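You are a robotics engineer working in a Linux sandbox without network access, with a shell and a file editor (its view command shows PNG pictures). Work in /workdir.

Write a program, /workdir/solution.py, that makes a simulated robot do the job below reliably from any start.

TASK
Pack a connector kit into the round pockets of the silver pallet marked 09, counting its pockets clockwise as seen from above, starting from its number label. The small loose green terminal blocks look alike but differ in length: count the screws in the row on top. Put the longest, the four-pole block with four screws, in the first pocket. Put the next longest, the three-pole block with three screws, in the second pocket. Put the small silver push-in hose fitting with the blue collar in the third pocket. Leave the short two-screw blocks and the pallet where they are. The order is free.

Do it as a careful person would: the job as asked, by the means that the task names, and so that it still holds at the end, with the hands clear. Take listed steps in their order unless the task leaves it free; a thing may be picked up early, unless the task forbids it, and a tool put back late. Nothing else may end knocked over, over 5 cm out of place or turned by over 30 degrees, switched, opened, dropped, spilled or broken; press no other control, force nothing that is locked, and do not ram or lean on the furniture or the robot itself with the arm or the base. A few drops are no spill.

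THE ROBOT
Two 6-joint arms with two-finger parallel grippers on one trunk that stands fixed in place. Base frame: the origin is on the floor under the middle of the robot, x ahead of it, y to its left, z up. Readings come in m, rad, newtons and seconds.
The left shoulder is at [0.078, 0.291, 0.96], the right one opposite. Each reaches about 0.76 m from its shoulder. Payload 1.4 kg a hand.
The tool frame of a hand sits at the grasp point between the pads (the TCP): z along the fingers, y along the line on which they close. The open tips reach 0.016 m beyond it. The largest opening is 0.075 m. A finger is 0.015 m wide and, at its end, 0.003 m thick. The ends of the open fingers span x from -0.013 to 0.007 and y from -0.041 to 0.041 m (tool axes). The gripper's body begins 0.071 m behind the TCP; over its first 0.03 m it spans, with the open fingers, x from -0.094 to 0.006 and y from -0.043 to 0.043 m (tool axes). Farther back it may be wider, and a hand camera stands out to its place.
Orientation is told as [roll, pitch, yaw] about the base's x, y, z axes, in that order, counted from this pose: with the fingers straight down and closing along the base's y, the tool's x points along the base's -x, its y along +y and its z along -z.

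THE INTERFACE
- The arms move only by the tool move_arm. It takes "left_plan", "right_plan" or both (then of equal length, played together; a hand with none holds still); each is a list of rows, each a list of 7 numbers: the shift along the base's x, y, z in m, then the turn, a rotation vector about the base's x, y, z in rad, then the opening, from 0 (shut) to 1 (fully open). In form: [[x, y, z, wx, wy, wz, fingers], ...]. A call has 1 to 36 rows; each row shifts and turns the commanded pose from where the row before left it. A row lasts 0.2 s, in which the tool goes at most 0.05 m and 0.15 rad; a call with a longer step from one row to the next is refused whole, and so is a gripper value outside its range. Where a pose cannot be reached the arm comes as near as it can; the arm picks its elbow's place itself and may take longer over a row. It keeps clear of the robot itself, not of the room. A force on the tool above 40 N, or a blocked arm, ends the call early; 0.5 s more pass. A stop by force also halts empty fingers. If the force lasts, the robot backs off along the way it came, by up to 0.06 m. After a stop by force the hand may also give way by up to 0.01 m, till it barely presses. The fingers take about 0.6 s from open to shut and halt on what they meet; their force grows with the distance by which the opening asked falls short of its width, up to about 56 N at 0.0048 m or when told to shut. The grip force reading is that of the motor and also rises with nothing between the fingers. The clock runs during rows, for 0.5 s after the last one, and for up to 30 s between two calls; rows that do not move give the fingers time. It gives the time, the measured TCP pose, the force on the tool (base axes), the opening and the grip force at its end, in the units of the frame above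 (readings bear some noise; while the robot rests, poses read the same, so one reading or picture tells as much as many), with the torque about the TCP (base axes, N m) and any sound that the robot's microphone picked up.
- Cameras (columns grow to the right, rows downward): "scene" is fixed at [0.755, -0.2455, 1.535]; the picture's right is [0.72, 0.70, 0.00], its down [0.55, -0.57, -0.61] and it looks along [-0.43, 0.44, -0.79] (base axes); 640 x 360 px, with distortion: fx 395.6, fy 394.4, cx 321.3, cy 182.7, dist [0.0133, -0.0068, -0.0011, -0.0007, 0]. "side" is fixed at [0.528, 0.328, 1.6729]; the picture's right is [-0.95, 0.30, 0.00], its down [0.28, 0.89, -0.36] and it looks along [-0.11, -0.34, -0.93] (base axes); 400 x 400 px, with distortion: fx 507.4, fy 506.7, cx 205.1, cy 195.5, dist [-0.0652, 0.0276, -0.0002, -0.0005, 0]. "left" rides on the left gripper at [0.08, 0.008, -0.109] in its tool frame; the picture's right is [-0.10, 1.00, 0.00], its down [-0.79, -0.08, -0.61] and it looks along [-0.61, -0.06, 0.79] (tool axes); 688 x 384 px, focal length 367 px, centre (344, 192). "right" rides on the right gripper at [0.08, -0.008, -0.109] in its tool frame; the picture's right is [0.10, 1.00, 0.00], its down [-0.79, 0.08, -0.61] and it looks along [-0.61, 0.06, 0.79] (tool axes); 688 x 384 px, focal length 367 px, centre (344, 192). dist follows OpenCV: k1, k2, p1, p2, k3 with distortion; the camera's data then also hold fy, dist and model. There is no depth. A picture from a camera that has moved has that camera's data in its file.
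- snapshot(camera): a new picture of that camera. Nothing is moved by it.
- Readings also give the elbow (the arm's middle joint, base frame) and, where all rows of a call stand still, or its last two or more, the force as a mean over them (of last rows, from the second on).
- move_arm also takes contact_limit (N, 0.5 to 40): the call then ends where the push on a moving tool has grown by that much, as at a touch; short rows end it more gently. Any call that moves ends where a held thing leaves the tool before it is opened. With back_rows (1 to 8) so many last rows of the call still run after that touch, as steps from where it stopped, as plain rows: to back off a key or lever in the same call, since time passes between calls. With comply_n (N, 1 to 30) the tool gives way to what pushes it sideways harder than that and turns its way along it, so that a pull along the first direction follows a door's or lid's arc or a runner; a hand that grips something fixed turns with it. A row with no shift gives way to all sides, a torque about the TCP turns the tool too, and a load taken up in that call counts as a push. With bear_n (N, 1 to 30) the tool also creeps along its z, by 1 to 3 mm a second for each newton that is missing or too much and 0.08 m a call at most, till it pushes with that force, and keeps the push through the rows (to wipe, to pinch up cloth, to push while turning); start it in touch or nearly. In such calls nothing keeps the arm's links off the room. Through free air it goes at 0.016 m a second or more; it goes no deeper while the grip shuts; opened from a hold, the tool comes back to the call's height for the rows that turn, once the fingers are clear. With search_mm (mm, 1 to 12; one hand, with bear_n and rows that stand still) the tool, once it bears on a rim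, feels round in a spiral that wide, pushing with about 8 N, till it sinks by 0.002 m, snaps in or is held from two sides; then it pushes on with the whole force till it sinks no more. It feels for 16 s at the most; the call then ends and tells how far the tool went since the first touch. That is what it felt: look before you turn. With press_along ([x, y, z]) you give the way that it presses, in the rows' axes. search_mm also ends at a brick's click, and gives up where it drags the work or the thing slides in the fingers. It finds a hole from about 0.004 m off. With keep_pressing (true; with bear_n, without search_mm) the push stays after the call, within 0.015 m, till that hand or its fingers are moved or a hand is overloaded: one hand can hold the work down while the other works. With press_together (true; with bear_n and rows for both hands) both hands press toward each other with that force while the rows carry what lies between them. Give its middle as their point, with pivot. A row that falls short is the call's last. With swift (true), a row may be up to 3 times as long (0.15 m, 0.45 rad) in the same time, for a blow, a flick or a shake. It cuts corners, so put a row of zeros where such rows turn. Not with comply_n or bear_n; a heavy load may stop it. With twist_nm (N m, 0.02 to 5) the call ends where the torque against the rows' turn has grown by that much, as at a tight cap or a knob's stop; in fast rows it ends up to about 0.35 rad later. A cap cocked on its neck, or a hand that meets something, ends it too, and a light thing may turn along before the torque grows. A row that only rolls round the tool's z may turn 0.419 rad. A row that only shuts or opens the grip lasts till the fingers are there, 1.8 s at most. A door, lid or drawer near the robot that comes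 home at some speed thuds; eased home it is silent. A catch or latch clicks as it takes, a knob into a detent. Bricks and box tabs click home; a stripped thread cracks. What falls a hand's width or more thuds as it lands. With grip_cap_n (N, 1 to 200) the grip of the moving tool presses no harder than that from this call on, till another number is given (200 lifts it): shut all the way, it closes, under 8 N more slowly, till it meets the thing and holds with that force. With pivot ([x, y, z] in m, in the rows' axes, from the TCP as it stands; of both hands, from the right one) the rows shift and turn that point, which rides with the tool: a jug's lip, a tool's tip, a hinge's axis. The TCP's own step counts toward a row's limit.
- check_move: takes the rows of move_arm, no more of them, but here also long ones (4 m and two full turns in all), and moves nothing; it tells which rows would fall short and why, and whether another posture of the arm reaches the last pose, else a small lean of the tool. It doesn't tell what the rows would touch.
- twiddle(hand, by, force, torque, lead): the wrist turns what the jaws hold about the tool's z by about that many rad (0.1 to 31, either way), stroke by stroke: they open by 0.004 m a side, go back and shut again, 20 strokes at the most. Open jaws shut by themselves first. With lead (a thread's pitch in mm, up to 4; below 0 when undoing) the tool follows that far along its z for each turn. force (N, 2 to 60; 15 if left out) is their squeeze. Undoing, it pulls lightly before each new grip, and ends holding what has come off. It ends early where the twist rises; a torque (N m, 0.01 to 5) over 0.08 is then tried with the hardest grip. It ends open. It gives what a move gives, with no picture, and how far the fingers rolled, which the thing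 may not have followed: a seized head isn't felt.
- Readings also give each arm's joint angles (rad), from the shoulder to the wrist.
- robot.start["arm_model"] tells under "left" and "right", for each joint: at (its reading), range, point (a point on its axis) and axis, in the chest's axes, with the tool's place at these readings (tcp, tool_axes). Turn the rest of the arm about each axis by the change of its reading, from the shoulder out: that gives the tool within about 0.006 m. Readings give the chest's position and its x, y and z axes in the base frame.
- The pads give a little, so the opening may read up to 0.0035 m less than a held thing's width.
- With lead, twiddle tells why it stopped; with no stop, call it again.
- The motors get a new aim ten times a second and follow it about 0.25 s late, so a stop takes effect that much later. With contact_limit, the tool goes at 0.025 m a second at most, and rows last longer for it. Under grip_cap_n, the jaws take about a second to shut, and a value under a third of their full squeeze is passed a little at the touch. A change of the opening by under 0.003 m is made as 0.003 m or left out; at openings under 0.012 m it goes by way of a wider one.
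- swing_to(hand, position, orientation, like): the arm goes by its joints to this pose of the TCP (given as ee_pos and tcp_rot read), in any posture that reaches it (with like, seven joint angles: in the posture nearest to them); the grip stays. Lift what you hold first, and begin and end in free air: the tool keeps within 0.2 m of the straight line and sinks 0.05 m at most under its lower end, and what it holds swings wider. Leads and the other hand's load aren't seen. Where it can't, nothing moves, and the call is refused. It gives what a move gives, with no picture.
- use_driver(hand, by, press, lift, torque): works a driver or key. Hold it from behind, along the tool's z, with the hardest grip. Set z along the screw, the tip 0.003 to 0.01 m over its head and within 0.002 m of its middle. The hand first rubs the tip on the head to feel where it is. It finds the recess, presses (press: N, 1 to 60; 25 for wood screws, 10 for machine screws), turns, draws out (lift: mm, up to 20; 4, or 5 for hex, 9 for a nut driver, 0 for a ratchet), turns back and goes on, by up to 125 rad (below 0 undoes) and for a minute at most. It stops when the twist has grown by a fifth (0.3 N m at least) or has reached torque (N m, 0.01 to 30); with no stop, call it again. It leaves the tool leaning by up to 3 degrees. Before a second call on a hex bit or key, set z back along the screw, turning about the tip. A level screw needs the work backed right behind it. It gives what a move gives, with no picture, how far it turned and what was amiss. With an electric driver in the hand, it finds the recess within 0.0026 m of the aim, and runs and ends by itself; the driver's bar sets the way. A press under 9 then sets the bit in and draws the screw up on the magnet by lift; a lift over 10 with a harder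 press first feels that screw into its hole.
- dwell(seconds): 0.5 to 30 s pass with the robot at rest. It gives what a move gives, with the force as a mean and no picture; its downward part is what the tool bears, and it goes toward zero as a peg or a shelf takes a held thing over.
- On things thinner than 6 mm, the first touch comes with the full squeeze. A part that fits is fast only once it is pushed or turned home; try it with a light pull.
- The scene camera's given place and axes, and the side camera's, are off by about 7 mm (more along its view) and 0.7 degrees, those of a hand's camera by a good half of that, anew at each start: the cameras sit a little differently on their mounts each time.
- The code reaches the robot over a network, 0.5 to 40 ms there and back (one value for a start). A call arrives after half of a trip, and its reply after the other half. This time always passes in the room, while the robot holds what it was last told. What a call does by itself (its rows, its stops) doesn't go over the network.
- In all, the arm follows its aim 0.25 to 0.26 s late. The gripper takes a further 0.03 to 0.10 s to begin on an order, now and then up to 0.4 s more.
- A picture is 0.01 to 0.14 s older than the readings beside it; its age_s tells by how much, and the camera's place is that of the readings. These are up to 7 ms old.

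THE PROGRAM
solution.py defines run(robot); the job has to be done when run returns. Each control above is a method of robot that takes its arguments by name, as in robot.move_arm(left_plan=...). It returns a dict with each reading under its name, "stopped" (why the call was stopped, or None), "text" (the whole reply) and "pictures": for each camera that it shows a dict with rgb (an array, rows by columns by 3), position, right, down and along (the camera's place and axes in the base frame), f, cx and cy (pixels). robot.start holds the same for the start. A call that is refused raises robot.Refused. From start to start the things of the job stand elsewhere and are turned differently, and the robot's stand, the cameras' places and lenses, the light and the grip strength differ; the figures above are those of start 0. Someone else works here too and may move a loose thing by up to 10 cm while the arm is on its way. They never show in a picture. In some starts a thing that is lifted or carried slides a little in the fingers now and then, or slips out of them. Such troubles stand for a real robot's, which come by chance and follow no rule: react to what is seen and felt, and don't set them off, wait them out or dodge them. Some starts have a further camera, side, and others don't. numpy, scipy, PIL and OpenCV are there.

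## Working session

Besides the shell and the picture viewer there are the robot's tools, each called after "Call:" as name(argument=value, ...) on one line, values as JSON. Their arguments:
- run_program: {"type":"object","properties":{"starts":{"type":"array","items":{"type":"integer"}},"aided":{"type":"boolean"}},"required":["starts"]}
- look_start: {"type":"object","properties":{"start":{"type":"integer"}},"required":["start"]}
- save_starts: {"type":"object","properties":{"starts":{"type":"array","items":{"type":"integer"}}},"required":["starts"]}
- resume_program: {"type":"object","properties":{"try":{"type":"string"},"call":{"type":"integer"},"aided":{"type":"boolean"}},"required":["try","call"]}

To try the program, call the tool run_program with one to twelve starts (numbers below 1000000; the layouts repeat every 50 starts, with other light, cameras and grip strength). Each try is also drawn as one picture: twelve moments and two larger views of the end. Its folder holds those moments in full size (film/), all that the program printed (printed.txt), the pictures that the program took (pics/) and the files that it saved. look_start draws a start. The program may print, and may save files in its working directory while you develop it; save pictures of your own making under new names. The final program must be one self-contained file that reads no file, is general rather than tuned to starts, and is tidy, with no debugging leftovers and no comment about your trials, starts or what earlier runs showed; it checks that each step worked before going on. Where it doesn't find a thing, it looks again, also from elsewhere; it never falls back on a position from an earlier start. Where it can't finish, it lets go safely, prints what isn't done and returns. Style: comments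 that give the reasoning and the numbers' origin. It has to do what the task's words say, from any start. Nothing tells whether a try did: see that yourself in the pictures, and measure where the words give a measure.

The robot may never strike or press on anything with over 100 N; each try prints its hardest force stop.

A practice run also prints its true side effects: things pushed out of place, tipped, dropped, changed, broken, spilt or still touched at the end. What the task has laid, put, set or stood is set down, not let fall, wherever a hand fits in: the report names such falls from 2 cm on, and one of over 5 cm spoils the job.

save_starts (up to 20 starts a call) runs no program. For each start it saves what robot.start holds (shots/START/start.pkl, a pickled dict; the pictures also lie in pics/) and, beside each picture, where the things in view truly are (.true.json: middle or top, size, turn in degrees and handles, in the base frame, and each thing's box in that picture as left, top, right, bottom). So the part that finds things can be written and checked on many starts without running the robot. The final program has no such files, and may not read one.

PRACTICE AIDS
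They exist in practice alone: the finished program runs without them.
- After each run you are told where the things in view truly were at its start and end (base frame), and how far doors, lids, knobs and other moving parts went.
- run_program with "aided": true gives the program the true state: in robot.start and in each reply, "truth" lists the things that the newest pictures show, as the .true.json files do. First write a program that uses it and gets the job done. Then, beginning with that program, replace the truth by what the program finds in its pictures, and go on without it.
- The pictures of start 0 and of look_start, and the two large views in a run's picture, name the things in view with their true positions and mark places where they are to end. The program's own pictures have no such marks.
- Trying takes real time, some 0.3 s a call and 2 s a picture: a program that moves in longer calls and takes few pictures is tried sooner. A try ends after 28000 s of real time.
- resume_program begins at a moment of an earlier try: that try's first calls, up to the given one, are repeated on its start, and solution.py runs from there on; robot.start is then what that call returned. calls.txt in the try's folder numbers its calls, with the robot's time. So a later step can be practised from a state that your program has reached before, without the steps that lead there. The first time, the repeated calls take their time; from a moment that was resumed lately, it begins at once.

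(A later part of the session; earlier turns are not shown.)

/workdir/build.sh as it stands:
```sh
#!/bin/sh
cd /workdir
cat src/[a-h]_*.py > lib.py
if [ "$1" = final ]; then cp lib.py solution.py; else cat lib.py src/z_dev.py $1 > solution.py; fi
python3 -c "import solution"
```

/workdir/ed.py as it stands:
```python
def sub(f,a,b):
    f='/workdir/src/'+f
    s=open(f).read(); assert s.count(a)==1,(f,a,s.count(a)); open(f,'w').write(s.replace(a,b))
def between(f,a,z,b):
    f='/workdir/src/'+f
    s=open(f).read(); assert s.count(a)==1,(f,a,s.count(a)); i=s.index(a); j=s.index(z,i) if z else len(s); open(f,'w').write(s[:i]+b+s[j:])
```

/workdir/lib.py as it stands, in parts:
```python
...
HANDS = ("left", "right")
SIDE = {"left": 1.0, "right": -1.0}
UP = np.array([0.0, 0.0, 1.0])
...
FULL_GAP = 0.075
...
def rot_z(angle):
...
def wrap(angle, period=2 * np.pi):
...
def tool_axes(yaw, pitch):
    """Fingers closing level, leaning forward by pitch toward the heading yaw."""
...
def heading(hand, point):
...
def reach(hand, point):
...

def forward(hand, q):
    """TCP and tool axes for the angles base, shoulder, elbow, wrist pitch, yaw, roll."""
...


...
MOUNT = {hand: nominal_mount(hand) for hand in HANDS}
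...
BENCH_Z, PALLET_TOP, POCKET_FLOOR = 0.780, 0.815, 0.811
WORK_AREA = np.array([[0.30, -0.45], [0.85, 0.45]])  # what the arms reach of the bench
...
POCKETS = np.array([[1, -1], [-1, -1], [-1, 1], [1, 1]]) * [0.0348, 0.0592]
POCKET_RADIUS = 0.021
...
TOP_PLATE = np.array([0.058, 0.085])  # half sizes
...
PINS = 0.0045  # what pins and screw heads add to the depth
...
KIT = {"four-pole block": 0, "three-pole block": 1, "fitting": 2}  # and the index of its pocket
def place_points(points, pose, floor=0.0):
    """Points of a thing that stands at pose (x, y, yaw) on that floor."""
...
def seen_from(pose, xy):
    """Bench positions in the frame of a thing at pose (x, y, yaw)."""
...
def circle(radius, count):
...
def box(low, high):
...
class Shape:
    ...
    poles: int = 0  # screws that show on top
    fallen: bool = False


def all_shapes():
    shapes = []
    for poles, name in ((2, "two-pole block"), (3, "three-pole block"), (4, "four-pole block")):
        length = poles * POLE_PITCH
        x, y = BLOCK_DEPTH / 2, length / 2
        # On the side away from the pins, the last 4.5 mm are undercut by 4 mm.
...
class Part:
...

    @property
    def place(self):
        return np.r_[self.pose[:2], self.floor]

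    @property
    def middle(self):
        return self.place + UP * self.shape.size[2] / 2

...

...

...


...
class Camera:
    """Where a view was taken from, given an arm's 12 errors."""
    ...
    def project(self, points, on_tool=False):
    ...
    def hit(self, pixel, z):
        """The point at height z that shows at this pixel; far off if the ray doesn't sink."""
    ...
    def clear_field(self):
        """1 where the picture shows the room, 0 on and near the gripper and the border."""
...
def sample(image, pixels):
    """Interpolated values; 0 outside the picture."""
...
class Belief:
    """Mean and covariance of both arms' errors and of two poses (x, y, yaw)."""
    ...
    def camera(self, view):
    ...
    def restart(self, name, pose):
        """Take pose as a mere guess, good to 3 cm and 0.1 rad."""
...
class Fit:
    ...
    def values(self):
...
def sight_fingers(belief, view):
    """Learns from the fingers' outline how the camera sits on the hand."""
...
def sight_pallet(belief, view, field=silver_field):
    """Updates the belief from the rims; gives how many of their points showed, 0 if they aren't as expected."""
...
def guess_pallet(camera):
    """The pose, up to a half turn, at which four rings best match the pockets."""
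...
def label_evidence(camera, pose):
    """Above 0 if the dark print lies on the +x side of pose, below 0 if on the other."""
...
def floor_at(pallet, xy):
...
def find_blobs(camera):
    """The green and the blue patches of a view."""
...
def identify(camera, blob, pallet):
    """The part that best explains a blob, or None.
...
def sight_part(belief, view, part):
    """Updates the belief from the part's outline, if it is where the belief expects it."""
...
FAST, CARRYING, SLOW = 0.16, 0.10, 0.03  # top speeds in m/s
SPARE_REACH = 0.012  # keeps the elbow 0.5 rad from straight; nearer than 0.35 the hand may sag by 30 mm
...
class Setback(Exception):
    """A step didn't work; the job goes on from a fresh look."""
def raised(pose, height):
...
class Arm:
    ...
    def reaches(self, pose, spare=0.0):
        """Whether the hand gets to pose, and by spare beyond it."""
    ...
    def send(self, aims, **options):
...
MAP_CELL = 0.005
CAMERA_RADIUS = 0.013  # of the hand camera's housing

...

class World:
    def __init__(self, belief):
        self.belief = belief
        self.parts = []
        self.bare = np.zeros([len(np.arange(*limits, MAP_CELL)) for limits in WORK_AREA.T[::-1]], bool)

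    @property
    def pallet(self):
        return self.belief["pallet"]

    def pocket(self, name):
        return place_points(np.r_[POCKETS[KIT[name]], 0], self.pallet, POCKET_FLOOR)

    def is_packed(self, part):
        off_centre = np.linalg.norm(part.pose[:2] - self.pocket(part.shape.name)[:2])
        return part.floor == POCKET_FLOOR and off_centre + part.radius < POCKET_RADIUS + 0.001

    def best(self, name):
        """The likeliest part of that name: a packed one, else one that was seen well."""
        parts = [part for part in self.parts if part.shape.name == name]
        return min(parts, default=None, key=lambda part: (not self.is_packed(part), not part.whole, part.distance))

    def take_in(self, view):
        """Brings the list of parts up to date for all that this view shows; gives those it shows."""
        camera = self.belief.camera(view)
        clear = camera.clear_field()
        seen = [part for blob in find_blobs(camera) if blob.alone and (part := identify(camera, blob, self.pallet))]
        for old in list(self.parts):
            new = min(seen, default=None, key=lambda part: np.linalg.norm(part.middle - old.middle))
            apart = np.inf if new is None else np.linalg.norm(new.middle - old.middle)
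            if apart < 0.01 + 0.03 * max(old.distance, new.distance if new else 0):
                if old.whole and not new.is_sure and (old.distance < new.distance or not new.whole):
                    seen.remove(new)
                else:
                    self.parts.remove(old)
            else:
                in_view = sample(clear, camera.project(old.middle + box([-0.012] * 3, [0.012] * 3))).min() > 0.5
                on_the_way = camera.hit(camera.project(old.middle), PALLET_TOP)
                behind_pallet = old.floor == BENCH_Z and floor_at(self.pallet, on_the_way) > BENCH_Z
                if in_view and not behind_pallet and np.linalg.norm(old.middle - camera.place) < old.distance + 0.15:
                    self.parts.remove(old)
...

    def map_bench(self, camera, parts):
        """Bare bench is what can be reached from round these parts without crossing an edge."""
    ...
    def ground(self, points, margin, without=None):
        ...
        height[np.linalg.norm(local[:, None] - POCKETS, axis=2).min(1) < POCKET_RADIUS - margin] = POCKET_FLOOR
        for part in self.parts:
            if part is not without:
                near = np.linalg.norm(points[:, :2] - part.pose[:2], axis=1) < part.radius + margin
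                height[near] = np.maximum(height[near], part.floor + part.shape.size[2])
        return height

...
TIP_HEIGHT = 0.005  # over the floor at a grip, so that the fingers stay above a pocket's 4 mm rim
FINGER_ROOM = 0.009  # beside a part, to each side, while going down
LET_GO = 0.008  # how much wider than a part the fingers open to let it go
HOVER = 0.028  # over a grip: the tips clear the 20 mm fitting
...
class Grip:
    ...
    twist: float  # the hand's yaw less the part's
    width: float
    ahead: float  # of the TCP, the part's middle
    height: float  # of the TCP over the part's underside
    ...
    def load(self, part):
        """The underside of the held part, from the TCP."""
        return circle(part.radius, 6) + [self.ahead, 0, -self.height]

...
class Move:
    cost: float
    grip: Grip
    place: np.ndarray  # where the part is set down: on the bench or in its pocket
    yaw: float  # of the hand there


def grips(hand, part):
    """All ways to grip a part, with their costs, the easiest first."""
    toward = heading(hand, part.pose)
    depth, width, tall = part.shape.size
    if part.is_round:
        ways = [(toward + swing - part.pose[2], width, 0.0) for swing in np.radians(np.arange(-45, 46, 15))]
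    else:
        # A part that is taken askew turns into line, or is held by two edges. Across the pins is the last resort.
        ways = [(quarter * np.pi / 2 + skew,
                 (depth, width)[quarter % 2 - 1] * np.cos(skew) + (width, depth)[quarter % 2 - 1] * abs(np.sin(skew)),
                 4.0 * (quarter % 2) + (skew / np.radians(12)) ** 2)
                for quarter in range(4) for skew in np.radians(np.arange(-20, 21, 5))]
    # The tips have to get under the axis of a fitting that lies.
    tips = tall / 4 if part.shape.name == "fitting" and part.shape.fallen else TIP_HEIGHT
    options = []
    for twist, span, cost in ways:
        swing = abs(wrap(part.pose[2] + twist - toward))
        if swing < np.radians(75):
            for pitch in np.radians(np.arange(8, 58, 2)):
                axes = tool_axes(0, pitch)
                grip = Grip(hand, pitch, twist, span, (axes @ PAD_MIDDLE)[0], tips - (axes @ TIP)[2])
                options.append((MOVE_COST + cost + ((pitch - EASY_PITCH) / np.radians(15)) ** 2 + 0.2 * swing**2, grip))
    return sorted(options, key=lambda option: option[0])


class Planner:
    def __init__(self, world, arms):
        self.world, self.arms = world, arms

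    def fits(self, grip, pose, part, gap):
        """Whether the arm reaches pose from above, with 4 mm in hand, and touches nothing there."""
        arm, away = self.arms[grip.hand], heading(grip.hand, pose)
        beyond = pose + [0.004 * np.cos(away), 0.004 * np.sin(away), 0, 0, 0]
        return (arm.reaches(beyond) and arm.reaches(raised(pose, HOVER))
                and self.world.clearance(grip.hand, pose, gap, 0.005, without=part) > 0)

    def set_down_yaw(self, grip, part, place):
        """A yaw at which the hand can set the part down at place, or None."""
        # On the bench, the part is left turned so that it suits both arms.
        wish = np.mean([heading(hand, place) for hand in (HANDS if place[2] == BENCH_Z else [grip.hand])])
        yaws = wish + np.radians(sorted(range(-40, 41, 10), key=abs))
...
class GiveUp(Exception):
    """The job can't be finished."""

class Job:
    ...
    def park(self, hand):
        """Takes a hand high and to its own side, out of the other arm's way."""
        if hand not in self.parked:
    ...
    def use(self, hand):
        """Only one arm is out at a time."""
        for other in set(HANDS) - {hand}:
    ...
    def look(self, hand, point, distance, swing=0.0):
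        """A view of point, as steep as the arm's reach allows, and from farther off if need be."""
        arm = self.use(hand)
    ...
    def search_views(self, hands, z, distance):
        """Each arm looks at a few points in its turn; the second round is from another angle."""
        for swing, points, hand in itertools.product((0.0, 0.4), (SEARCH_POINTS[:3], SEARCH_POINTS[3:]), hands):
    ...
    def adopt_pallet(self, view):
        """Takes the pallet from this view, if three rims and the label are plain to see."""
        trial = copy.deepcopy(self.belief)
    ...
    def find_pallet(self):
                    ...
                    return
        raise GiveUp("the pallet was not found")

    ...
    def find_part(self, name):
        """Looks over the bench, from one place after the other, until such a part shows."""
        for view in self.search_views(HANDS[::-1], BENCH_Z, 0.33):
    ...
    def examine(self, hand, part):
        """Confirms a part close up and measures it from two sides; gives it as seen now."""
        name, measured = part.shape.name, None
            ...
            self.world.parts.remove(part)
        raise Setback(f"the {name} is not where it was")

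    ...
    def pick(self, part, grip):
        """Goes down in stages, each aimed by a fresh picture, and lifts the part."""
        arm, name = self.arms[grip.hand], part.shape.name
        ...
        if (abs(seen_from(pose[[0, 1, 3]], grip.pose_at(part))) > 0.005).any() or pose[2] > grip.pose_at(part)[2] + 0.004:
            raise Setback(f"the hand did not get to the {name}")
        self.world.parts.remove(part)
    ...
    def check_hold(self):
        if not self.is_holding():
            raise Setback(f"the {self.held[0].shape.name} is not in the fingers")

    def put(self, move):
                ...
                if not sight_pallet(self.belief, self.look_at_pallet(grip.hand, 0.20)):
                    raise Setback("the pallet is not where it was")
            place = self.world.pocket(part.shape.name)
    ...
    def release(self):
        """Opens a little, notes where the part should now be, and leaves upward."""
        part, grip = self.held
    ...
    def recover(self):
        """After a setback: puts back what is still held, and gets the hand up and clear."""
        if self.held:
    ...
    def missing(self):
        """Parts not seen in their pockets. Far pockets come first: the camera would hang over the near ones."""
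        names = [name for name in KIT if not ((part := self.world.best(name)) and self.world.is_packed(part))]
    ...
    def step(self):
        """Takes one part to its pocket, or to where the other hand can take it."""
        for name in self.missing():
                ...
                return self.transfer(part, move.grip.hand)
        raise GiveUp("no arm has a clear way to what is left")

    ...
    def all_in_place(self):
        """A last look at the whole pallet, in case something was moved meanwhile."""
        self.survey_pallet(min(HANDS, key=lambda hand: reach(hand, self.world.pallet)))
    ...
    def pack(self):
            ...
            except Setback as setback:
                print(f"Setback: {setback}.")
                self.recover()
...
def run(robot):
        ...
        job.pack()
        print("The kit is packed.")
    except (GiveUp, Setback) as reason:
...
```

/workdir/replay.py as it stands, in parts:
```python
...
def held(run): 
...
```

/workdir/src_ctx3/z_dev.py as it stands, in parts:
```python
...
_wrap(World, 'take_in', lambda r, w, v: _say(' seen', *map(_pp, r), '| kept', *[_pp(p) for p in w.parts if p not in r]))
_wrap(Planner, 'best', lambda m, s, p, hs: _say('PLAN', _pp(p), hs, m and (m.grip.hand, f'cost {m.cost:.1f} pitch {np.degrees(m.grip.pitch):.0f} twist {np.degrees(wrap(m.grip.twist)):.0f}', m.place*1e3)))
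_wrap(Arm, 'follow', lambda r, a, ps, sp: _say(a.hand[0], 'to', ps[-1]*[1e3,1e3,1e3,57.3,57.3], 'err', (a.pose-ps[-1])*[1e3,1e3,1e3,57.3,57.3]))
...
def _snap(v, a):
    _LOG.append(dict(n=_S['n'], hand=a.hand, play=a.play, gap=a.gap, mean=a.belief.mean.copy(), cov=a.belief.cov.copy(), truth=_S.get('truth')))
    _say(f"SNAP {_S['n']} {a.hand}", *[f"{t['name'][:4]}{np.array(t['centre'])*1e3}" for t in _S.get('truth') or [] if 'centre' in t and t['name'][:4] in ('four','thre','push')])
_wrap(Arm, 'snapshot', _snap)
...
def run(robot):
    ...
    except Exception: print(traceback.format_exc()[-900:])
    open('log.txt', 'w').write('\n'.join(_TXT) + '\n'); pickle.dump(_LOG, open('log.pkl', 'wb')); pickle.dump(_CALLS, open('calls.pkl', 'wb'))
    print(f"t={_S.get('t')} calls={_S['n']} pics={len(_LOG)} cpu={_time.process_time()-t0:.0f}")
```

View /workdir/v/m.png

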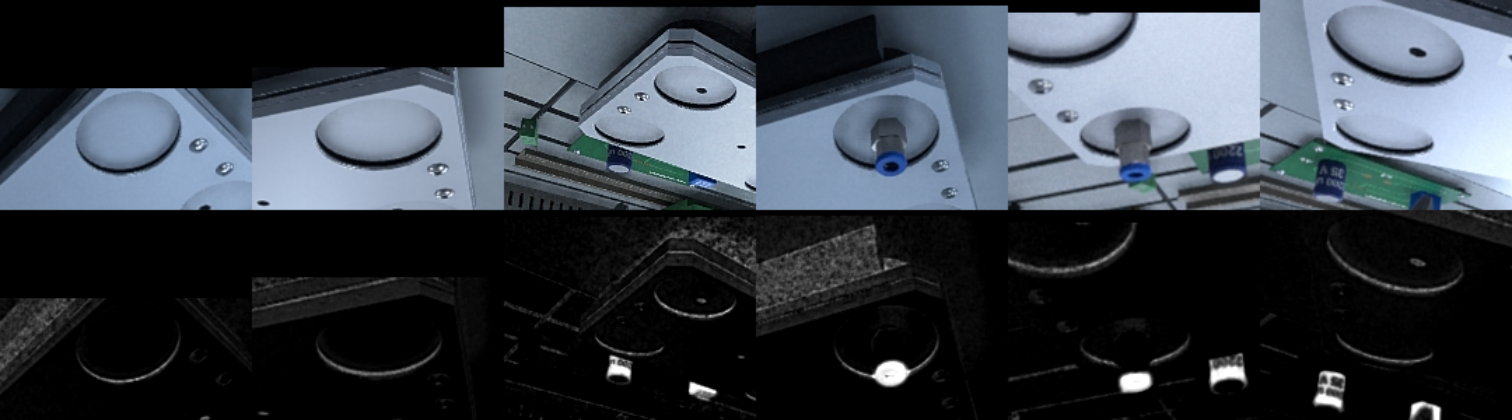

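```bash
cd /workdir && cat > /tmp/p2.py <<'E'
from ed import *
between('d_vision.py','def offset_in_pocket','def sight_part','''def offset_in_pocket(camera, shape, pallet, pocket):
    """How far from a pocket's middle the nearest patch of that shape's colour lies; infinite if none shows."""
    cell = 0.001
    steps = cell * np.arange(-30, 31)
    points = pocket + np.dstack(np.meshgrid(steps, steps, shape.painted[:, 2].mean()))
    shows = sample(camera.view.colour[shape.colour], camera.project(points)) > 0.5
    if shape.colour == "green":
        # Green boards lie behind the pallet, so green counts only against the pallet's own top.
        rays = points - camera.place
        backdrop = camera.place + rays * (PALLET_TOP - camera.place[2]) / rays[..., 2:]
        shows &= (abs(seen_from(pallet, backdrop)) < TOP_PLATE - 0.002).all(2)
    # Closing fills the screws and the collar's bore; opening drops the rim, whose shadow may look blue.
    patches = np.uint8(shows)
    for operation in (cv2.MORPH_CLOSE, cv2.MORPH_OPEN):
        patches = cv2.morphologyEx(patches, operation, np.ones((5, 5), np.uint8))
    centres = cv2.connectedComponentsWithStats(patches)[3][1:]
    return min(np.linalg.norm(steps[0] + cell * centres, axis=1), default=np.inf)


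''')
E
python3 /tmp/p2.py && ./build.sh && python3 t24.py | awk '{print}' | tr '|' '\n' | grep -o "[a-z]* true.*" | awk '{t=$3;g=$5; if ((t>30 && g<25) || (t<30 && (g>8||g=="inf"))) print; else n++} END {print n, "fine"}'
```

```text
fit true 327.7 got 9.2 d34 ang65 vis1.0
fit true 327.7 got 21.1 d46 ang67 vis1.0
fit true 327.7 got 7.6 d36 ang65 vis1.0
fit true 1.5 got 12.3 d46 ang60 vis1.0
fit true 1.5 got 12.5 d46 ang60 vis1.0
fou true 2.8 got 13.4 d23 ang56 vis0.6
fou true 5.5 got 10.6 d31 ang76 vis1.0
thr true 3.8 got 8.1 d38 ang47 vis1.0
fou true 6.0 got 15.5 d47 ang78 vis1.0 
fit true 317.8 got 13.9 d32 ang68 vis1.0
fit true 317.8 got 22.9 d24 ang67 vis1.0
fit true 2.5 got inf d27 ang63 vis0.6
101 fine
```

```bash
cd /workdir && cat > /tmp/p3.py <<'E'
from ed import *
# ---------------- things
sub('b_things.py','''    fallen: bool = False


def all_shapes''','''    fallen: bool = False

    @property
    def radius(self):
        return np.hypot(*self.size[:2]) / 2


def all_shapes''')
sub('b_things.py','''    @property
    def radius(self):
        return np.hypot(*self.shape.size[:2]) / 2

    @property
    def is_sure''','''    @property
    def is_sure''')
sub('a_geom.py','''def forward(hand, q):''','''def nearer_hand(point):
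    return min(HANDS, key=lambda hand: reach(hand, point))


def forward(hand, q):''')
# ---------------- world
between('f_world.py','class World:','    def map_bench','''class World:
    def __init__(self, belief):
        self.belief = belief
        self.parts = []  # the loose ones
        self.packed = {}  # name: shape, of those seen in their own pockets
        self.decoys = []  # places where a close look showed that a distant one had erred
        self.bare = np.zeros([len(np.arange(*limits, MAP_CELL)) for limits in WORK_AREA.T[::-1]], bool)

    @property
    def pallet(self):
        return self.belief["pallet"]

    def pocket(self, name):
        return place_points(np.r_[POCKETS[KIT[name]], 0], self.pallet, POCKET_FLOOR)

    def named(self, name):
        """The loose parts that were taken for that one, those seen best first."""
        parts = [part for part in self.parts if part.shape.name == name]
        return sorted(parts, key=lambda part: (not part.is_sure, not part.whole, part.distance))

    def count_as_packed(self, shape, offset):
        """Notes a part that lies so far from its pocket's middle, if all of it is inside the rim."""
        if offset + shape.radius < POCKET_RADIUS + 0.001:
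            self.packed[shape.name] = shape
            pocket = self.pocket(shape.name)
            self.parts = [part for part in self.parts if np.linalg.norm(part.place - pocket) > POCKET_RADIUS]

    def pocket_offset(self, view, shape):
        """What offset_in_pocket() gives for a part's own pocket; None if the view doesn't show all of that."""
        camera, pocket = self.belief.camera(view), self.pocket(shape.name)
        room = pocket + np.vstack([circle(POCKET_RADIUS, 12), circle(0.012, 12) + UP * shape.size[2]])
        if sample(camera.clear_field(), camera.project(room)).min() < 0.5:
            return None
        return offset_in_pocket(camera, shape, self.pallet, pocket)

    def loose_parts(self, camera):
        """The parts that a view shows, less the packed ones and what can't be a loose one."""
        packed = [self.pocket(name) + UP * shape.painted[:, 2].mean() for name, shape in self.packed.items()]
        parts = []
        for blob in find_blobs(camera):
            if blob.alone and all(np.linalg.norm(camera.hit(blob.centre, spot[2]) - spot) > 0.025 for spot in packed):
                parts.append(identify(camera, blob, self.pallet))
        return [part for part in parts
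                if part and part.distance < FARTHEST_SIGHT and reach(nearer_hand(part.pose), part.pose) < FARTHEST_PART
                and (part.is_sure or all(np.linalg.norm(part.place - spot) > 0.02 for spot in self.decoys))]

    def take_in(self, view):
        """Brings the list of parts up to date for all that this view shows; gives those it shows."""
        camera = self.belief.camera(view)
        clear, seen = camera.clear_field(), self.loose_parts(camera)
        for old in list(self.parts):
            new = min(seen, default=None, key=lambda part: np.linalg.norm(part.middle - old.middle))
            apart = np.inf if new is None else np.linalg.norm(new.middle - old.middle)
            if apart < 0.01 + 0.03 * max(old.distance, new.distance if new else 0):
                if old.whole and not new.is_sure and (old.distance < new.distance or not new.whole):
                    seen.remove(new)
                else:
                    self.parts.remove(old)
            else:
                in_view = sample(clear, camera.project(old.middle + box([-0.012] * 3, [0.012] * 3))).min() > 0.5
                on_the_way = camera.hit(camera.project(old.middle), PALLET_TOP)
                behind_pallet = old.floor == BENCH_Z and floor_at(self.pallet, on_the_way) > BENCH_Z
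                near = np.linalg.norm(old.middle - camera.place) < min(old.distance + 0.15, FARTHEST_SIGHT - 0.05)
                if in_view and near and not behind_pallet:
                    self.parts.remove(old)
        self.parts += seen
        self.map_bench(camera, [part for part in seen if part.shape.name in KIT and part.floor == BENCH_Z])
        return seen

''')
sub('f_world.py','''CAMERA_RADIUS = 0.013''','''FARTHEST_SIGHT = 0.46  # beyond it a pole is under 4 px long, and specks on the boards pass for parts
FARTHEST_PART = 0.73  # from an arm's root; no hand gets down to the bench beyond 0.71
CAMERA_RADIUS = 0.013''')
sub('f_world.py','''        for part in self.parts:
            if part is not without:
                near = np.linalg.norm(points[:, :2] - part.pose[:2], axis=1) < part.radius + margin
                height[near] = np.maximum(height[near], part.floor + part.shape.size[2])
''','''        things = [(part.place, part.shape) for part in self.parts if part is not without]
        for place, shape in things + [(self.pocket(name), shape) for name, shape in self.packed.items()]:
            near = np.linalg.norm(points[:, :2] - place[:2], axis=1) < shape.radius + margin
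            height[near] = np.maximum(height[near], place[2] + shape.size[2])
''')
# ---------------- plan
sub('g_plan.py','''FINGER_ROOM = 0.009  # beside a part, to each side, while going down
''','')
sub('g_plan.py','''    width: float
    ahead''','''    width: float  # of the part between the fingers as it lies
    least_width: float  # once it has turned into line
    ahead''')
sub('g_plan.py','circle(part.radius, 6)','circle(part.shape.radius, 6)')
sub('g_plan.py','''    grip: Grip
    place:''','''    grip: Grip
    gap: float  # of the fingers on the way down to the part
    place:''')
between('g_plan.py','def grips(hand, part):',None,'''def grips(hand, part):
    """All ways to grip a part, with their costs."""
    toward = heading(hand, part.pose)
    depth, width, tall = part.shape.size
    if part.is_round:
        ways = [(toward + swing - part.pose[2], width, width, 0.0) for swing in np.radians(np.arange(-45, 46, 15))]
    else:
        # A part that is taken askew turns into line, or is held by two edges. Across the pins is the last resort.
        sides = [(width, depth, width), (depth, width, depth - PINS * bool(part.shape.poles))] * 2
        ways = [(quarter * np.pi / 2 + skew, across * np.cos(skew) + along * abs(np.sin(skew)), least,
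                 4.0 * (quarter % 2) + (skew / np.radians(12)) ** 2)
                for quarter, (across, along, least) in enumerate(sides) for skew in np.radians(np.arange(-20, 21, 5))]
    # The tips have to get under the axis of a fitting that lies.
    tips = tall / 4 if part.shape.name == "fitting" and part.shape.fallen else TIP_HEIGHT
    for twist, span, least, cost in ways:
        swing = abs(wrap(part.pose[2] + twist - toward))
        if swing < np.radians(75):
            for pitch in np.radians(np.arange(8, 58, 2)):
                axes = tool_axes(0, pitch)
                grip = Grip(hand, pitch, twist, span, least, (axes @ PAD_MIDDLE)[0], tips - (axes @ TIP)[2])
                yield MOVE_COST + cost + ((pitch - EASY_PITCH) / np.radians(15)) ** 2 + 0.2 * swing**2, grip


@dataclass
class Planner:
    world: World
    arms: dict
    failed: list  # (hand, pose) of the grips that didn't work
    spare: float  # of the arm's reach
    room: float  # between the part and each finger, on the way down
    margin: float  # round all other things

    def fits(self, grip, pose, part, gap):
        """Whether the arm reaches pose from above and touches nothing there."""
        arm = self.arms[grip.hand]
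        return (arm.reaches(pose, self.spare) and arm.reaches(raised(pose, HOVER))
                and self.world.clearance(grip.hand, pose, gap, self.margin, without=part) > 0)

    def failures_like(self, grip, part):
        return sum(hand == grip.hand and (abs(pose - grip.pose_at(part)) < [0.02, 0.02, 0.02, 0.15, 0.08]).all()
                   for hand, pose in self.failed)

    def set_down_yaw(self, grip, part, place):
        """A yaw at which the hand can set the part down at place, or None."""
        # On the bench, the part is left turned so that it suits both arms.
        wish = np.mean([heading(hand, place) for hand in (HANDS if place[2] == BENCH_Z else [grip.hand])])
        yaws = wish + np.radians(sorted(range(-40, 41, 10), key=abs))
        return next((yaw for yaw in yaws if self.fits(grip, grip.pose(place, yaw), part, grip.width + LET_GO)), None)

    def single(self, hand, part, place):
        """The easiest move of that hand, or None."""
        options = [(cost + 2 * self.failures_like(grip, part), grip) for cost, grip in grips(hand, part)]
        hopeless = set()
        for cost, grip in sorted(options, key=lambda option: option[0]):
            gap = grip.width + 2 * self.room
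            if grip.pitch not in hopeless and self.fits(grip, grip.pose_at(part), part, gap):
                yaw = self.set_down_yaw(grip, part, place)
                if yaw is not None:
                    return Move(cost, grip, gap, place, yaw)
                hopeless.add(grip.pitch)
        return None

    def relay(self, hand, part, pocket):
        """The move to a free spot from which the other hand can finish, with the cost of both."""
        other, = set(HANDS) - {hand}

        def effort(spot):  # within 0.5 m of an arm's root, the reach costs nothing
            strain = sum(max(reach(hand, spot) - 0.5, 0) ** 2 for hand in HANDS)
            return 100 * strain + np.linalg.norm(spot - part.pose[:2])

        for spot in sorted(self.world.free_spots(part), key=effort)[:40:4]:
            first = self.single(hand, part, np.r_[spot, BENCH_Z])
            if first:
                before = part.pose, part.floor
                part.pose, part.floor = np.r_[spot, first.yaw - first.grip.twist], BENCH_Z
                second = self.single(other, part, pocket)
                part.pose, part.floor = before
                if second:
                    return replace(first, cost=first.cost + second.cost)
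        return None

    def best(self, part, hands):
        pocket = self.world.pocket(part.shape.name)
        moves = [move for hand in hands if (move := self.single(hand, part, pocket))]
        if all(move.cost > 2 * MOVE_COST for move in moves):
            moves += [move for hand in hands if (move := self.relay(hand, part, pocket))]
        return min(moves, default=None, key=lambda move: move.cost)
''')
E
python3 /tmp/p3.py && cat > src/h_job.py <<'E'


# --------------------------------------------------------------------- the job

SIGHT = np.array([-0.40, 0.0, 0.9165])  # tool frame: from the camera to what shows just beyond the fingertips
# Points to look at in a search, for the left arm; the right one has them mirrored.
# A view takes in some 0.2 m ahead and 0.6 m across.
SEARCH_POINTS = [(0.52, 0.14), (0.64, 0.14), (0.56, -0.02), (0.44, 0.08), (0.56, 0.30), (0.70, 0.24), (0.44, 0.28)]
# Spare reach, finger room and margin: a plan has the first of these that allows one.
# The hand comes down within 3 mm, so the last is the least that is safe.
ALLOWANCES = [(SPARE_REACH, 0.009, 0.005), (0.004, 0.009, 0.005), (0.004, 0.005, 0.002)]
MAX_STEPS = 30  # a kit takes at most six moves; the rest is for setbacks


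class GiveUp(Exception):
    """The job can't be finished."""


class Job:
    def __init__(self, robot):
        self.belief = Belief()
        self.world = World(self.belief)
        self.arms = {hand: Arm(robot, self.belief, hand) for hand in HANDS}
        self.failed_grips = []
        self.planners = [Planner(self.world, self.arms, self.failed_grips, *allowance) for allowance in ALLOWANCES]
        self.parked = set()
        self.calibrated = set()
        self.lost = set()  # parts that a whole search didn't find
        self.held = None  # (part, grip) while a hand holds something

    # ---- getting about

    def travel(self, arm, goal, height=0.025):
        """A held part goes low, so that it would not fall far."""
        if self.held:
            part, grip = self.held
            arm.follow(self.world.route(arm, goal, 0.012, grip.load(part)), CARRYING)
        else:
            arm.follow(self.world.route(arm, goal, height), FAST)

    def park(self, hand):
        """Takes a hand high and to its own side, out of the other arm's way."""
        if hand not in self.parked:
            self.travel(self.arms[hand], np.array([0.30, 0.47 * SIDE[hand], 1.0, 0.6 * SIDE[hand], 0.2]))
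            self.parked.add(hand)

    def use(self, hand):
        """Only one arm is out at a time."""
        for other in set(HANDS) - {hand}:
            self.park(other)
        self.parked.discard(hand)
        return self.arms[hand]

    def hands_by_readiness(self):
        return sorted(HANDS, key=lambda hand: hand in self.parked)

    def look(self, hand, point, distance, swing=0.0):
        """A view of point, as steep as the arm's reach allows, and from farther off if need be."""
        arm = self.use(hand)
        yaw = heading(hand, point) + swing
        for away, pitch in itertools.product(distance * 1.1 ** np.arange(12), np.radians(np.arange(6, 43, 3))):
            pose = np.r_[point - tool_axes(yaw, pitch) @ (MOUNT[hand][0] + away * SIGHT), yaw, pitch]
            if arm.reaches(pose, SPARE_REACH) and self.world.clearance(hand, pose, FULL_GAP, 0.015) > 0.025:
                break
        self.travel(arm, pose)
        if not self.held:
            arm.set_gap(FULL_GAP)
        view = arm.snapshot()
        if not arm.sighted:
            arm.sighted = sight_fingers(self.belief, view)
        return view

    def search_views(self, z, distance):
        """Each arm looks at a few points in its turn; the second round is from another angle."""
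        hands = self.hands_by_readiness()
        for swing, points, hand in itertools.product((0.0, 0.4), (SEARCH_POINTS[:3], SEARCH_POINTS[3:]), hands):
            for x, y in points:
                yield self.look(hand, np.array([x, y * SIDE[hand], z]), distance, swing * SIDE[hand])

    # ---- finding the pallet

    def look_at_pallet(self, hand, distance, swing=0.0):
        return self.look(hand, np.r_[self.world.pallet[:2], PALLET_TOP], distance, swing)

    def adopt_pallet(self, view):
        """Takes the pallet from this view, if three rims and the label are plain to see."""
        trial = copy.deepcopy(self.belief)
        trial.restart("pallet", guess_pallet(trial.camera(view)))
        if sight_pallet(trial, view) < 80:
            return False
        evidence = label_evidence(trial.camera(view), trial["pallet"])
        if abs(evidence) < 0.25:
            return False
        trial.mean[trial.SLOTS["pallet"][2]] += np.pi * (evidence < 0)
        self.belief.mean, self.belief.cov = trial.mean, trial.cov
        return True

    def find_pallet(self):
        for view in self.search_views(PALLET_TOP, 0.42):
            for swing in (0.0, 0.3):
                guess = guess_pallet(self.belief.camera(view))
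                view = self.look(view.hand, np.r_[guess[:2], PALLET_TOP], 0.33, swing)
                if self.adopt_pallet(view):
                    return
        raise GiveUp("the pallet was not found")

    def survey_pallet(self, hand):
        """A view of the whole pallet, which is sought anew if it isn't where it was."""
        for distance, swing in ((0.28, 0.0), (0.36, 0.3)):
            view = self.look_at_pallet(hand, distance, swing)
            if sight_pallet(self.belief, view) or self.adopt_pallet(view):
                return view
        self.find_pallet()
        return self.look_at_pallet(hand, 0.28)

    def calibrate(self):
        """Views of the pallet from several sides give each arm's errors to about a millimetre."""
        if not self.calibrated:
            self.find_pallet()
        for hand in [hand for hand in self.hands_by_readiness() if hand not in self.calibrated]:
            for distance, swing in ((0.34, 0.0), (0.27, 0.45), (0.27, -0.45), (0.22, 0.0)):
                view = self.look_at_pallet(hand, distance, swing)
                if sight_pallet(self.belief, view):
                    self.world.take_in(view)
            self.calibrated.add(hand)

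    # ---- finding parts

    def take_in(self, view):
        sight_pallet(self.belief, view)
        return self.world.take_in(view)

    def find_part(self, name):
        """Looks over the bench, from one place after the other, until such a part shows."""
        views, checked = self.search_views(BENCH_Z, 0.33), []
        while not self.world.named(name):
            # From afar, a block may have been taken for one of another length.
            doubtful = [part for part in self.world.parts if name != "fitting" and part.shape.colour == "green"
                        and not part.is_sure and all(np.linalg.norm(part.place - spot) > 0.03 for spot in checked)]
            if doubtful:
                checked.append(doubtful[0].place)
                view = self.look(nearer_hand(doubtful[0].pose), doubtful[0].middle, 0.26)
            elif not (view := next(views, None)):
                self.lost.add(name)
                return
            self.take_in(view)

    def examine(self, hand, part):
        """Confirms a part close up and measures it from two sides; gives it as seen now."""
        name, measured = part.shape.name, None
        for swing in (0.35, -0.35, 0.0, 0.7, -0.7):
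            # What is not yet known to be a loose part may stand among tall things.
            view = self.look(hand, part.middle, 0.20 if part.is_sure else 0.25, swing * SIDE[hand])
            sight_pallet(self.belief, view)
            if part is measured and sight_part(self.belief, view, part):
                return part
            seen = self.world.take_in(view)
            again = [other for other in seen if other.shape.name == name]
            if again:
                part = min(again, key=lambda other: np.linalg.norm(other.place - part.place))
                if part.is_sure:
                    measured = part
                    self.belief.restart("part", part.pose)
                    sight_part(self.belief, view, part)
            elif part not in self.world.parts:
                break
        if part in self.world.parts:
            self.world.parts.remove(part)
        if not part.is_sure and part.whole:
            self.world.decoys.append(part.place)
        raise Setback(f"the {name} is not where it seemed to be")

    # ---- handling parts

    def pick(self, part, move):
        """Goes down in stages, each aimed by a fresh picture, and lifts the part."""
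        grip, arm, name = move.grip, self.arms[move.grip.hand], part.shape.name
        arm.set_gap(move.gap)
        self.travel(arm, raised(grip.pose_at(part), HOVER), 0.010)
        for stage, height in enumerate((0.016, 0.007, 0.001)):
            # Lower down, the fingers and the things behind may hide the part.
            if not sight_part(self.belief, arm.snapshot(), part) and stage == 0:
                raise Setback(f"the {name} is not where it was")
            arm.approach(raised(grip.pose_at(part), height))
        goal = grip.pose_at(part)
        arm.lower_to(goal, 0.0015)
        pose = arm.pose
        if (abs(seen_from(pose[[0, 1, 3]], goal)) > 0.005).any() or pose[2] > goal[2] + 0.004:
            raise Setback(f"the hand did not get to the {name}")
        self.world.parts.remove(part)
        self.held = part, replace(grip, ahead=seen_from(pose[[0, 1, 3]], part.pose)[0], height=pose[2] - part.floor)
        arm.set_gap(0.0)
        self.check_hold()
        arm.follow([raised(arm.pose, 0.014)], SLOW)
        self.check_hold()

    def is_holding(self):
        """The pads give by up to 3.5 mm. A pole more or less is 5 mm, so this also checks the count."""
        grip = self.held[1]
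        return grip.least_width - 0.004 < self.arms[grip.hand].gap < grip.width + 0.003

    def check_hold(self):
        if not self.is_holding():
            raise Setback(f"the {self.held[0].shape.name} is not in the fingers")

    def put(self, move):
        """Carries the held part to its place, and sets it down there."""
        part, grip = self.held
        arm, place = self.arms[grip.hand], move.place
        self.travel(arm, raised(grip.pose(place, move.yaw), 0.018))
        self.check_hold()
        if place[2] == POCKET_FLOOR:
            # From so low the far rims show as black bands, so nothing dark is masked.
            if not sight_pallet(self.belief, arm.snapshot(), Camera.clear_field):
                if not sight_pallet(self.belief, self.look_at_pallet(grip.hand, 0.20)):
                    raise Setback("the pallet is not where it was")
            place = self.world.pocket(part.shape.name)
        self.set_down(grip.pose(place, move.yaw))

    def set_down(self, pose):
        arm = self.arms[self.held[1].hand]
        if arm.pose[2] > pose[2] + 0.03:
            self.travel(arm, raised(pose, 0.018))
        # The arm is soft: aiming 1 mm too low only makes sure that the part stands before it is let go.
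        for height in (0.010, 0.004, -0.001):
            arm.approach(raised(pose, height))
        arm.lower_to(pose, 0.003)
        self.release()

    def release(self):
        """Opens a little, notes where the part should now be, and leaves upward."""
        part, grip = self.held
        arm = self.arms[grip.hand]
        self.held = None
        pose = arm.pose
        part.pose = np.r_[place_points(np.array([grip.ahead, 0, 0]), pose[[0, 1, 3]])[:2], pose[3] - grip.twist]
        part.floor = floor_at(self.world.pallet, part.pose)
        self.world.parts.append(part)
        arm.set_gap(max(grip.width, arm.gap) + LET_GO)
        arm.follow([raised(arm.pose, HOVER)], SLOW)

    def look_into_pocket(self, hand, shape):
        """Counts a part as packed only if it shows well inside its pocket."""
        self.world.packed.pop(shape.name, None)
        for swing in (0.0, 0.5, -0.5):
            view = self.look(hand, self.world.pocket(shape.name) + 0.01 * UP, 0.21, swing)
            sight_pallet(self.belief, view)
            offset = self.world.pocket_offset(view, shape)
            if offset is not None:
                self.world.count_as_packed(shape, offset)
            self.world.take_in(view)
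            if shape.name in self.world.packed:
                return
        raise Setback(f"the {shape.name} is not in its pocket")

    def recover(self):
        """After a setback: puts back what is still held, and gets the hand up and clear."""
        if self.held:
            part, grip = self.held
            arm = self.arms[grip.hand]
            with contextlib.suppress(Setback):
                arm.send([arm.aim] * 3)  # time for the fingers to shut, if they are empty
                if arm.gap > 0.005:
                    self.travel(arm, raised(grip.pose_at(part), 0.014))
                    self.set_down(grip.pose_at(part))
            if self.held:
                self.release()
        for hand in set(HANDS) - self.parked:
            self.arms[hand].follow([raised(self.arms[hand].pose, HOVER)], SLOW)

    # ---- the whole

    def missing(self):
        """Parts not seen in their pockets. Far pockets come first: the camera would hang over the near ones."""
        pockets = {name: self.world.pocket(name) for name in KIT if name not in self.world.packed}
        return sorted(pockets, key=lambda name: -reach(nearer_hand(pockets[name]), pockets[name]))

    def plan(self, part, hands):
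        return next((move for planner in self.planners if (move := planner.best(part, hands))), None)

    def step(self):
        """Takes one part to its pocket, or to where the other hand can take it."""
        for name in self.missing():
            if name not in self.lost:
                self.find_part(name)
        for name in self.missing():
            for part in self.world.named(name):
                move = self.plan(part, HANDS)
                if move or not part.is_sure:
                    return self.transfer(part, move.grip.hand if move else nearer_hand(part.pose))
        raise GiveUp("what is left was not found" if self.lost else "no arm has a clear way to what is left")

    def transfer(self, part, hand):
        part = self.examine(hand, part)
        name = part.shape.name
        if part.floor == POCKET_FLOOR:
            self.world.count_as_packed(part.shape, np.linalg.norm(part.place - self.world.pocket(name)))
        move = name not in self.world.packed and self.plan(part, [hand])
        if move:
            attempt = hand, move.grip.pose_at(part)
            try:
                self.pick(part, move)
                self.put(move)
            except Setback:
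                self.failed_grips.append(attempt)
                raise
            if move.place[2] == POCKET_FLOOR:
                self.look_into_pocket(hand, part.shape)

    def check_kit(self):
        """A last look at the whole pallet, in case something was moved meanwhile."""
        hand = nearer_hand(self.world.pallet)
        view = self.survey_pallet(hand)
        offsets = {shape: self.world.pocket_offset(view, shape) for shape in self.world.packed.values()}
        for shape, offset in offsets.items():
            if offset is None or offset > POCKET_RADIUS - 0.005:
                self.look_into_pocket(hand, shape)

    def pack(self):
        shaken = False
        for _ in range(MAX_STEPS):
            try:
                if shaken:
                    self.recover()
                    if self.calibrated:
                        self.world.take_in(self.survey_pallet(self.hands_by_readiness()[0]))
                    shaken = False
                self.calibrate()
                if not self.missing():
                    return self.check_kit()
                self.step()
            except Setback as setback:
                print(f"Setback: {setback}.")
                shaken = True
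        raise GiveUp("there were too many setbacks")

    def withdraw(self):
        """Leaves nothing in the hands, and both of them clear."""
        if self.held:
            with contextlib.suppress(Setback):
                self.recover()
        for hand in HANDS * 2:
            with contextlib.suppress(Setback):
                self.park(hand)


def run(robot):
    job = Job(robot)
    try:
        job.pack()
        print("The kit is packed.")
    except GiveUp as reason:
        print(f"Not done, as {reason}. Not packed: {', '.join(job.missing()) or 'nothing, but not checked'}.")
    job.withdraw()
E
python3 - <<'E'
import sys; sys.path.insert(0,'/workdir')
from ed import *
sub('z_dev.py',"_wrap(Planner, 'best', lambda m, s, p, hs: _say('PLAN', _pp(p), hs, m and","_wrap(World, 'pocket_offset', lambda r, w, v, s: _say(' pocket', s.name, r and round(r*1e3,1)))\n_wrap(Planner, 'best', lambda m, s, p, hs: _say('PLAN', s.spare, s.room, _pp(p), hs, m and")
sub('z_dev.py','''    open('log.txt', 'w')''','''    if robot.start.get('truth') is not None:
        T = {t['name']: t for t in robot.snapshot(camera='scene')['truth']}; T0 = {t['name']: t for t in robot.start['truth']}
        t = T['conveyor pallet']; y = np.radians(t['yaw']); tp = np.r_[np.array(t['centre'][:2]) + rot_z(y)[:2, :2] @ [-.002, .0073], y]
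        o = []
        for k, p in zip(('four-pole terminal block', 'three-pole terminal block', 'push-in fitting'), POCKETS):
            o.append(f"{k[:4]} {np.linalg.norm(seen_from(tp, T[k]['centre']) - p)*1e3:.1f}/{T[k]['centre'][2]*1e3:.0f}" if k in T else k[:4] + ' ?')
        print('VERDICT', *o)
    open('log.txt', 'w')''')
sub('z_dev.py',"'truth') or [] if 'centre' in t and t['name'][:4] in ('four','thre','push')","'truth') or [] if 'centre' in t and t['name'][:4] in ('four','thre','push','conv')")
E
./build.sh && python3 -m pyflakes lib.py 2>&1 | head
```

```text
python3.13: No module named pyflakes
```

```bash
cd /workdir && python3 - <<'E'
from ed import *
sub('f_world.py','''        self.decoys = []  # places where a close look showed that a distant one had erred''','''        self.decoys = []  # parts seen from afar that a close look didn't bear out''')
sub('f_world.py','''        return [part for part in parts
                if part and part.distance < FARTHEST_SIGHT and reach(nearer_hand(part.pose), part.pose) < FARTHEST_PART
                and (part.is_sure or all(np.linalg.norm(part.place - spot) > 0.02 for spot in self.decoys))]
''','''        return [part for part in parts if part and self.is_credible(part)]

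    def is_credible(self, part):
        if part.distance > FARTHEST_SIGHT or reach(nearer_hand(part.pose), part.pose) > FARTHEST_PART:
            return False
        return part.is_sure or not any(decoy.shape.name == part.shape.name and
                                       np.linalg.norm(decoy.place - part.place) < 0.02 for decoy in self.decoys)
''')
sub('h_job.py','''        if not part.is_sure and part.whole:
            self.world.decoys.append(part.place)''','''        if not part.is_sure:
            self.world.decoys.append(part)''')
E
./build.sh
```

```text
(no output)
```

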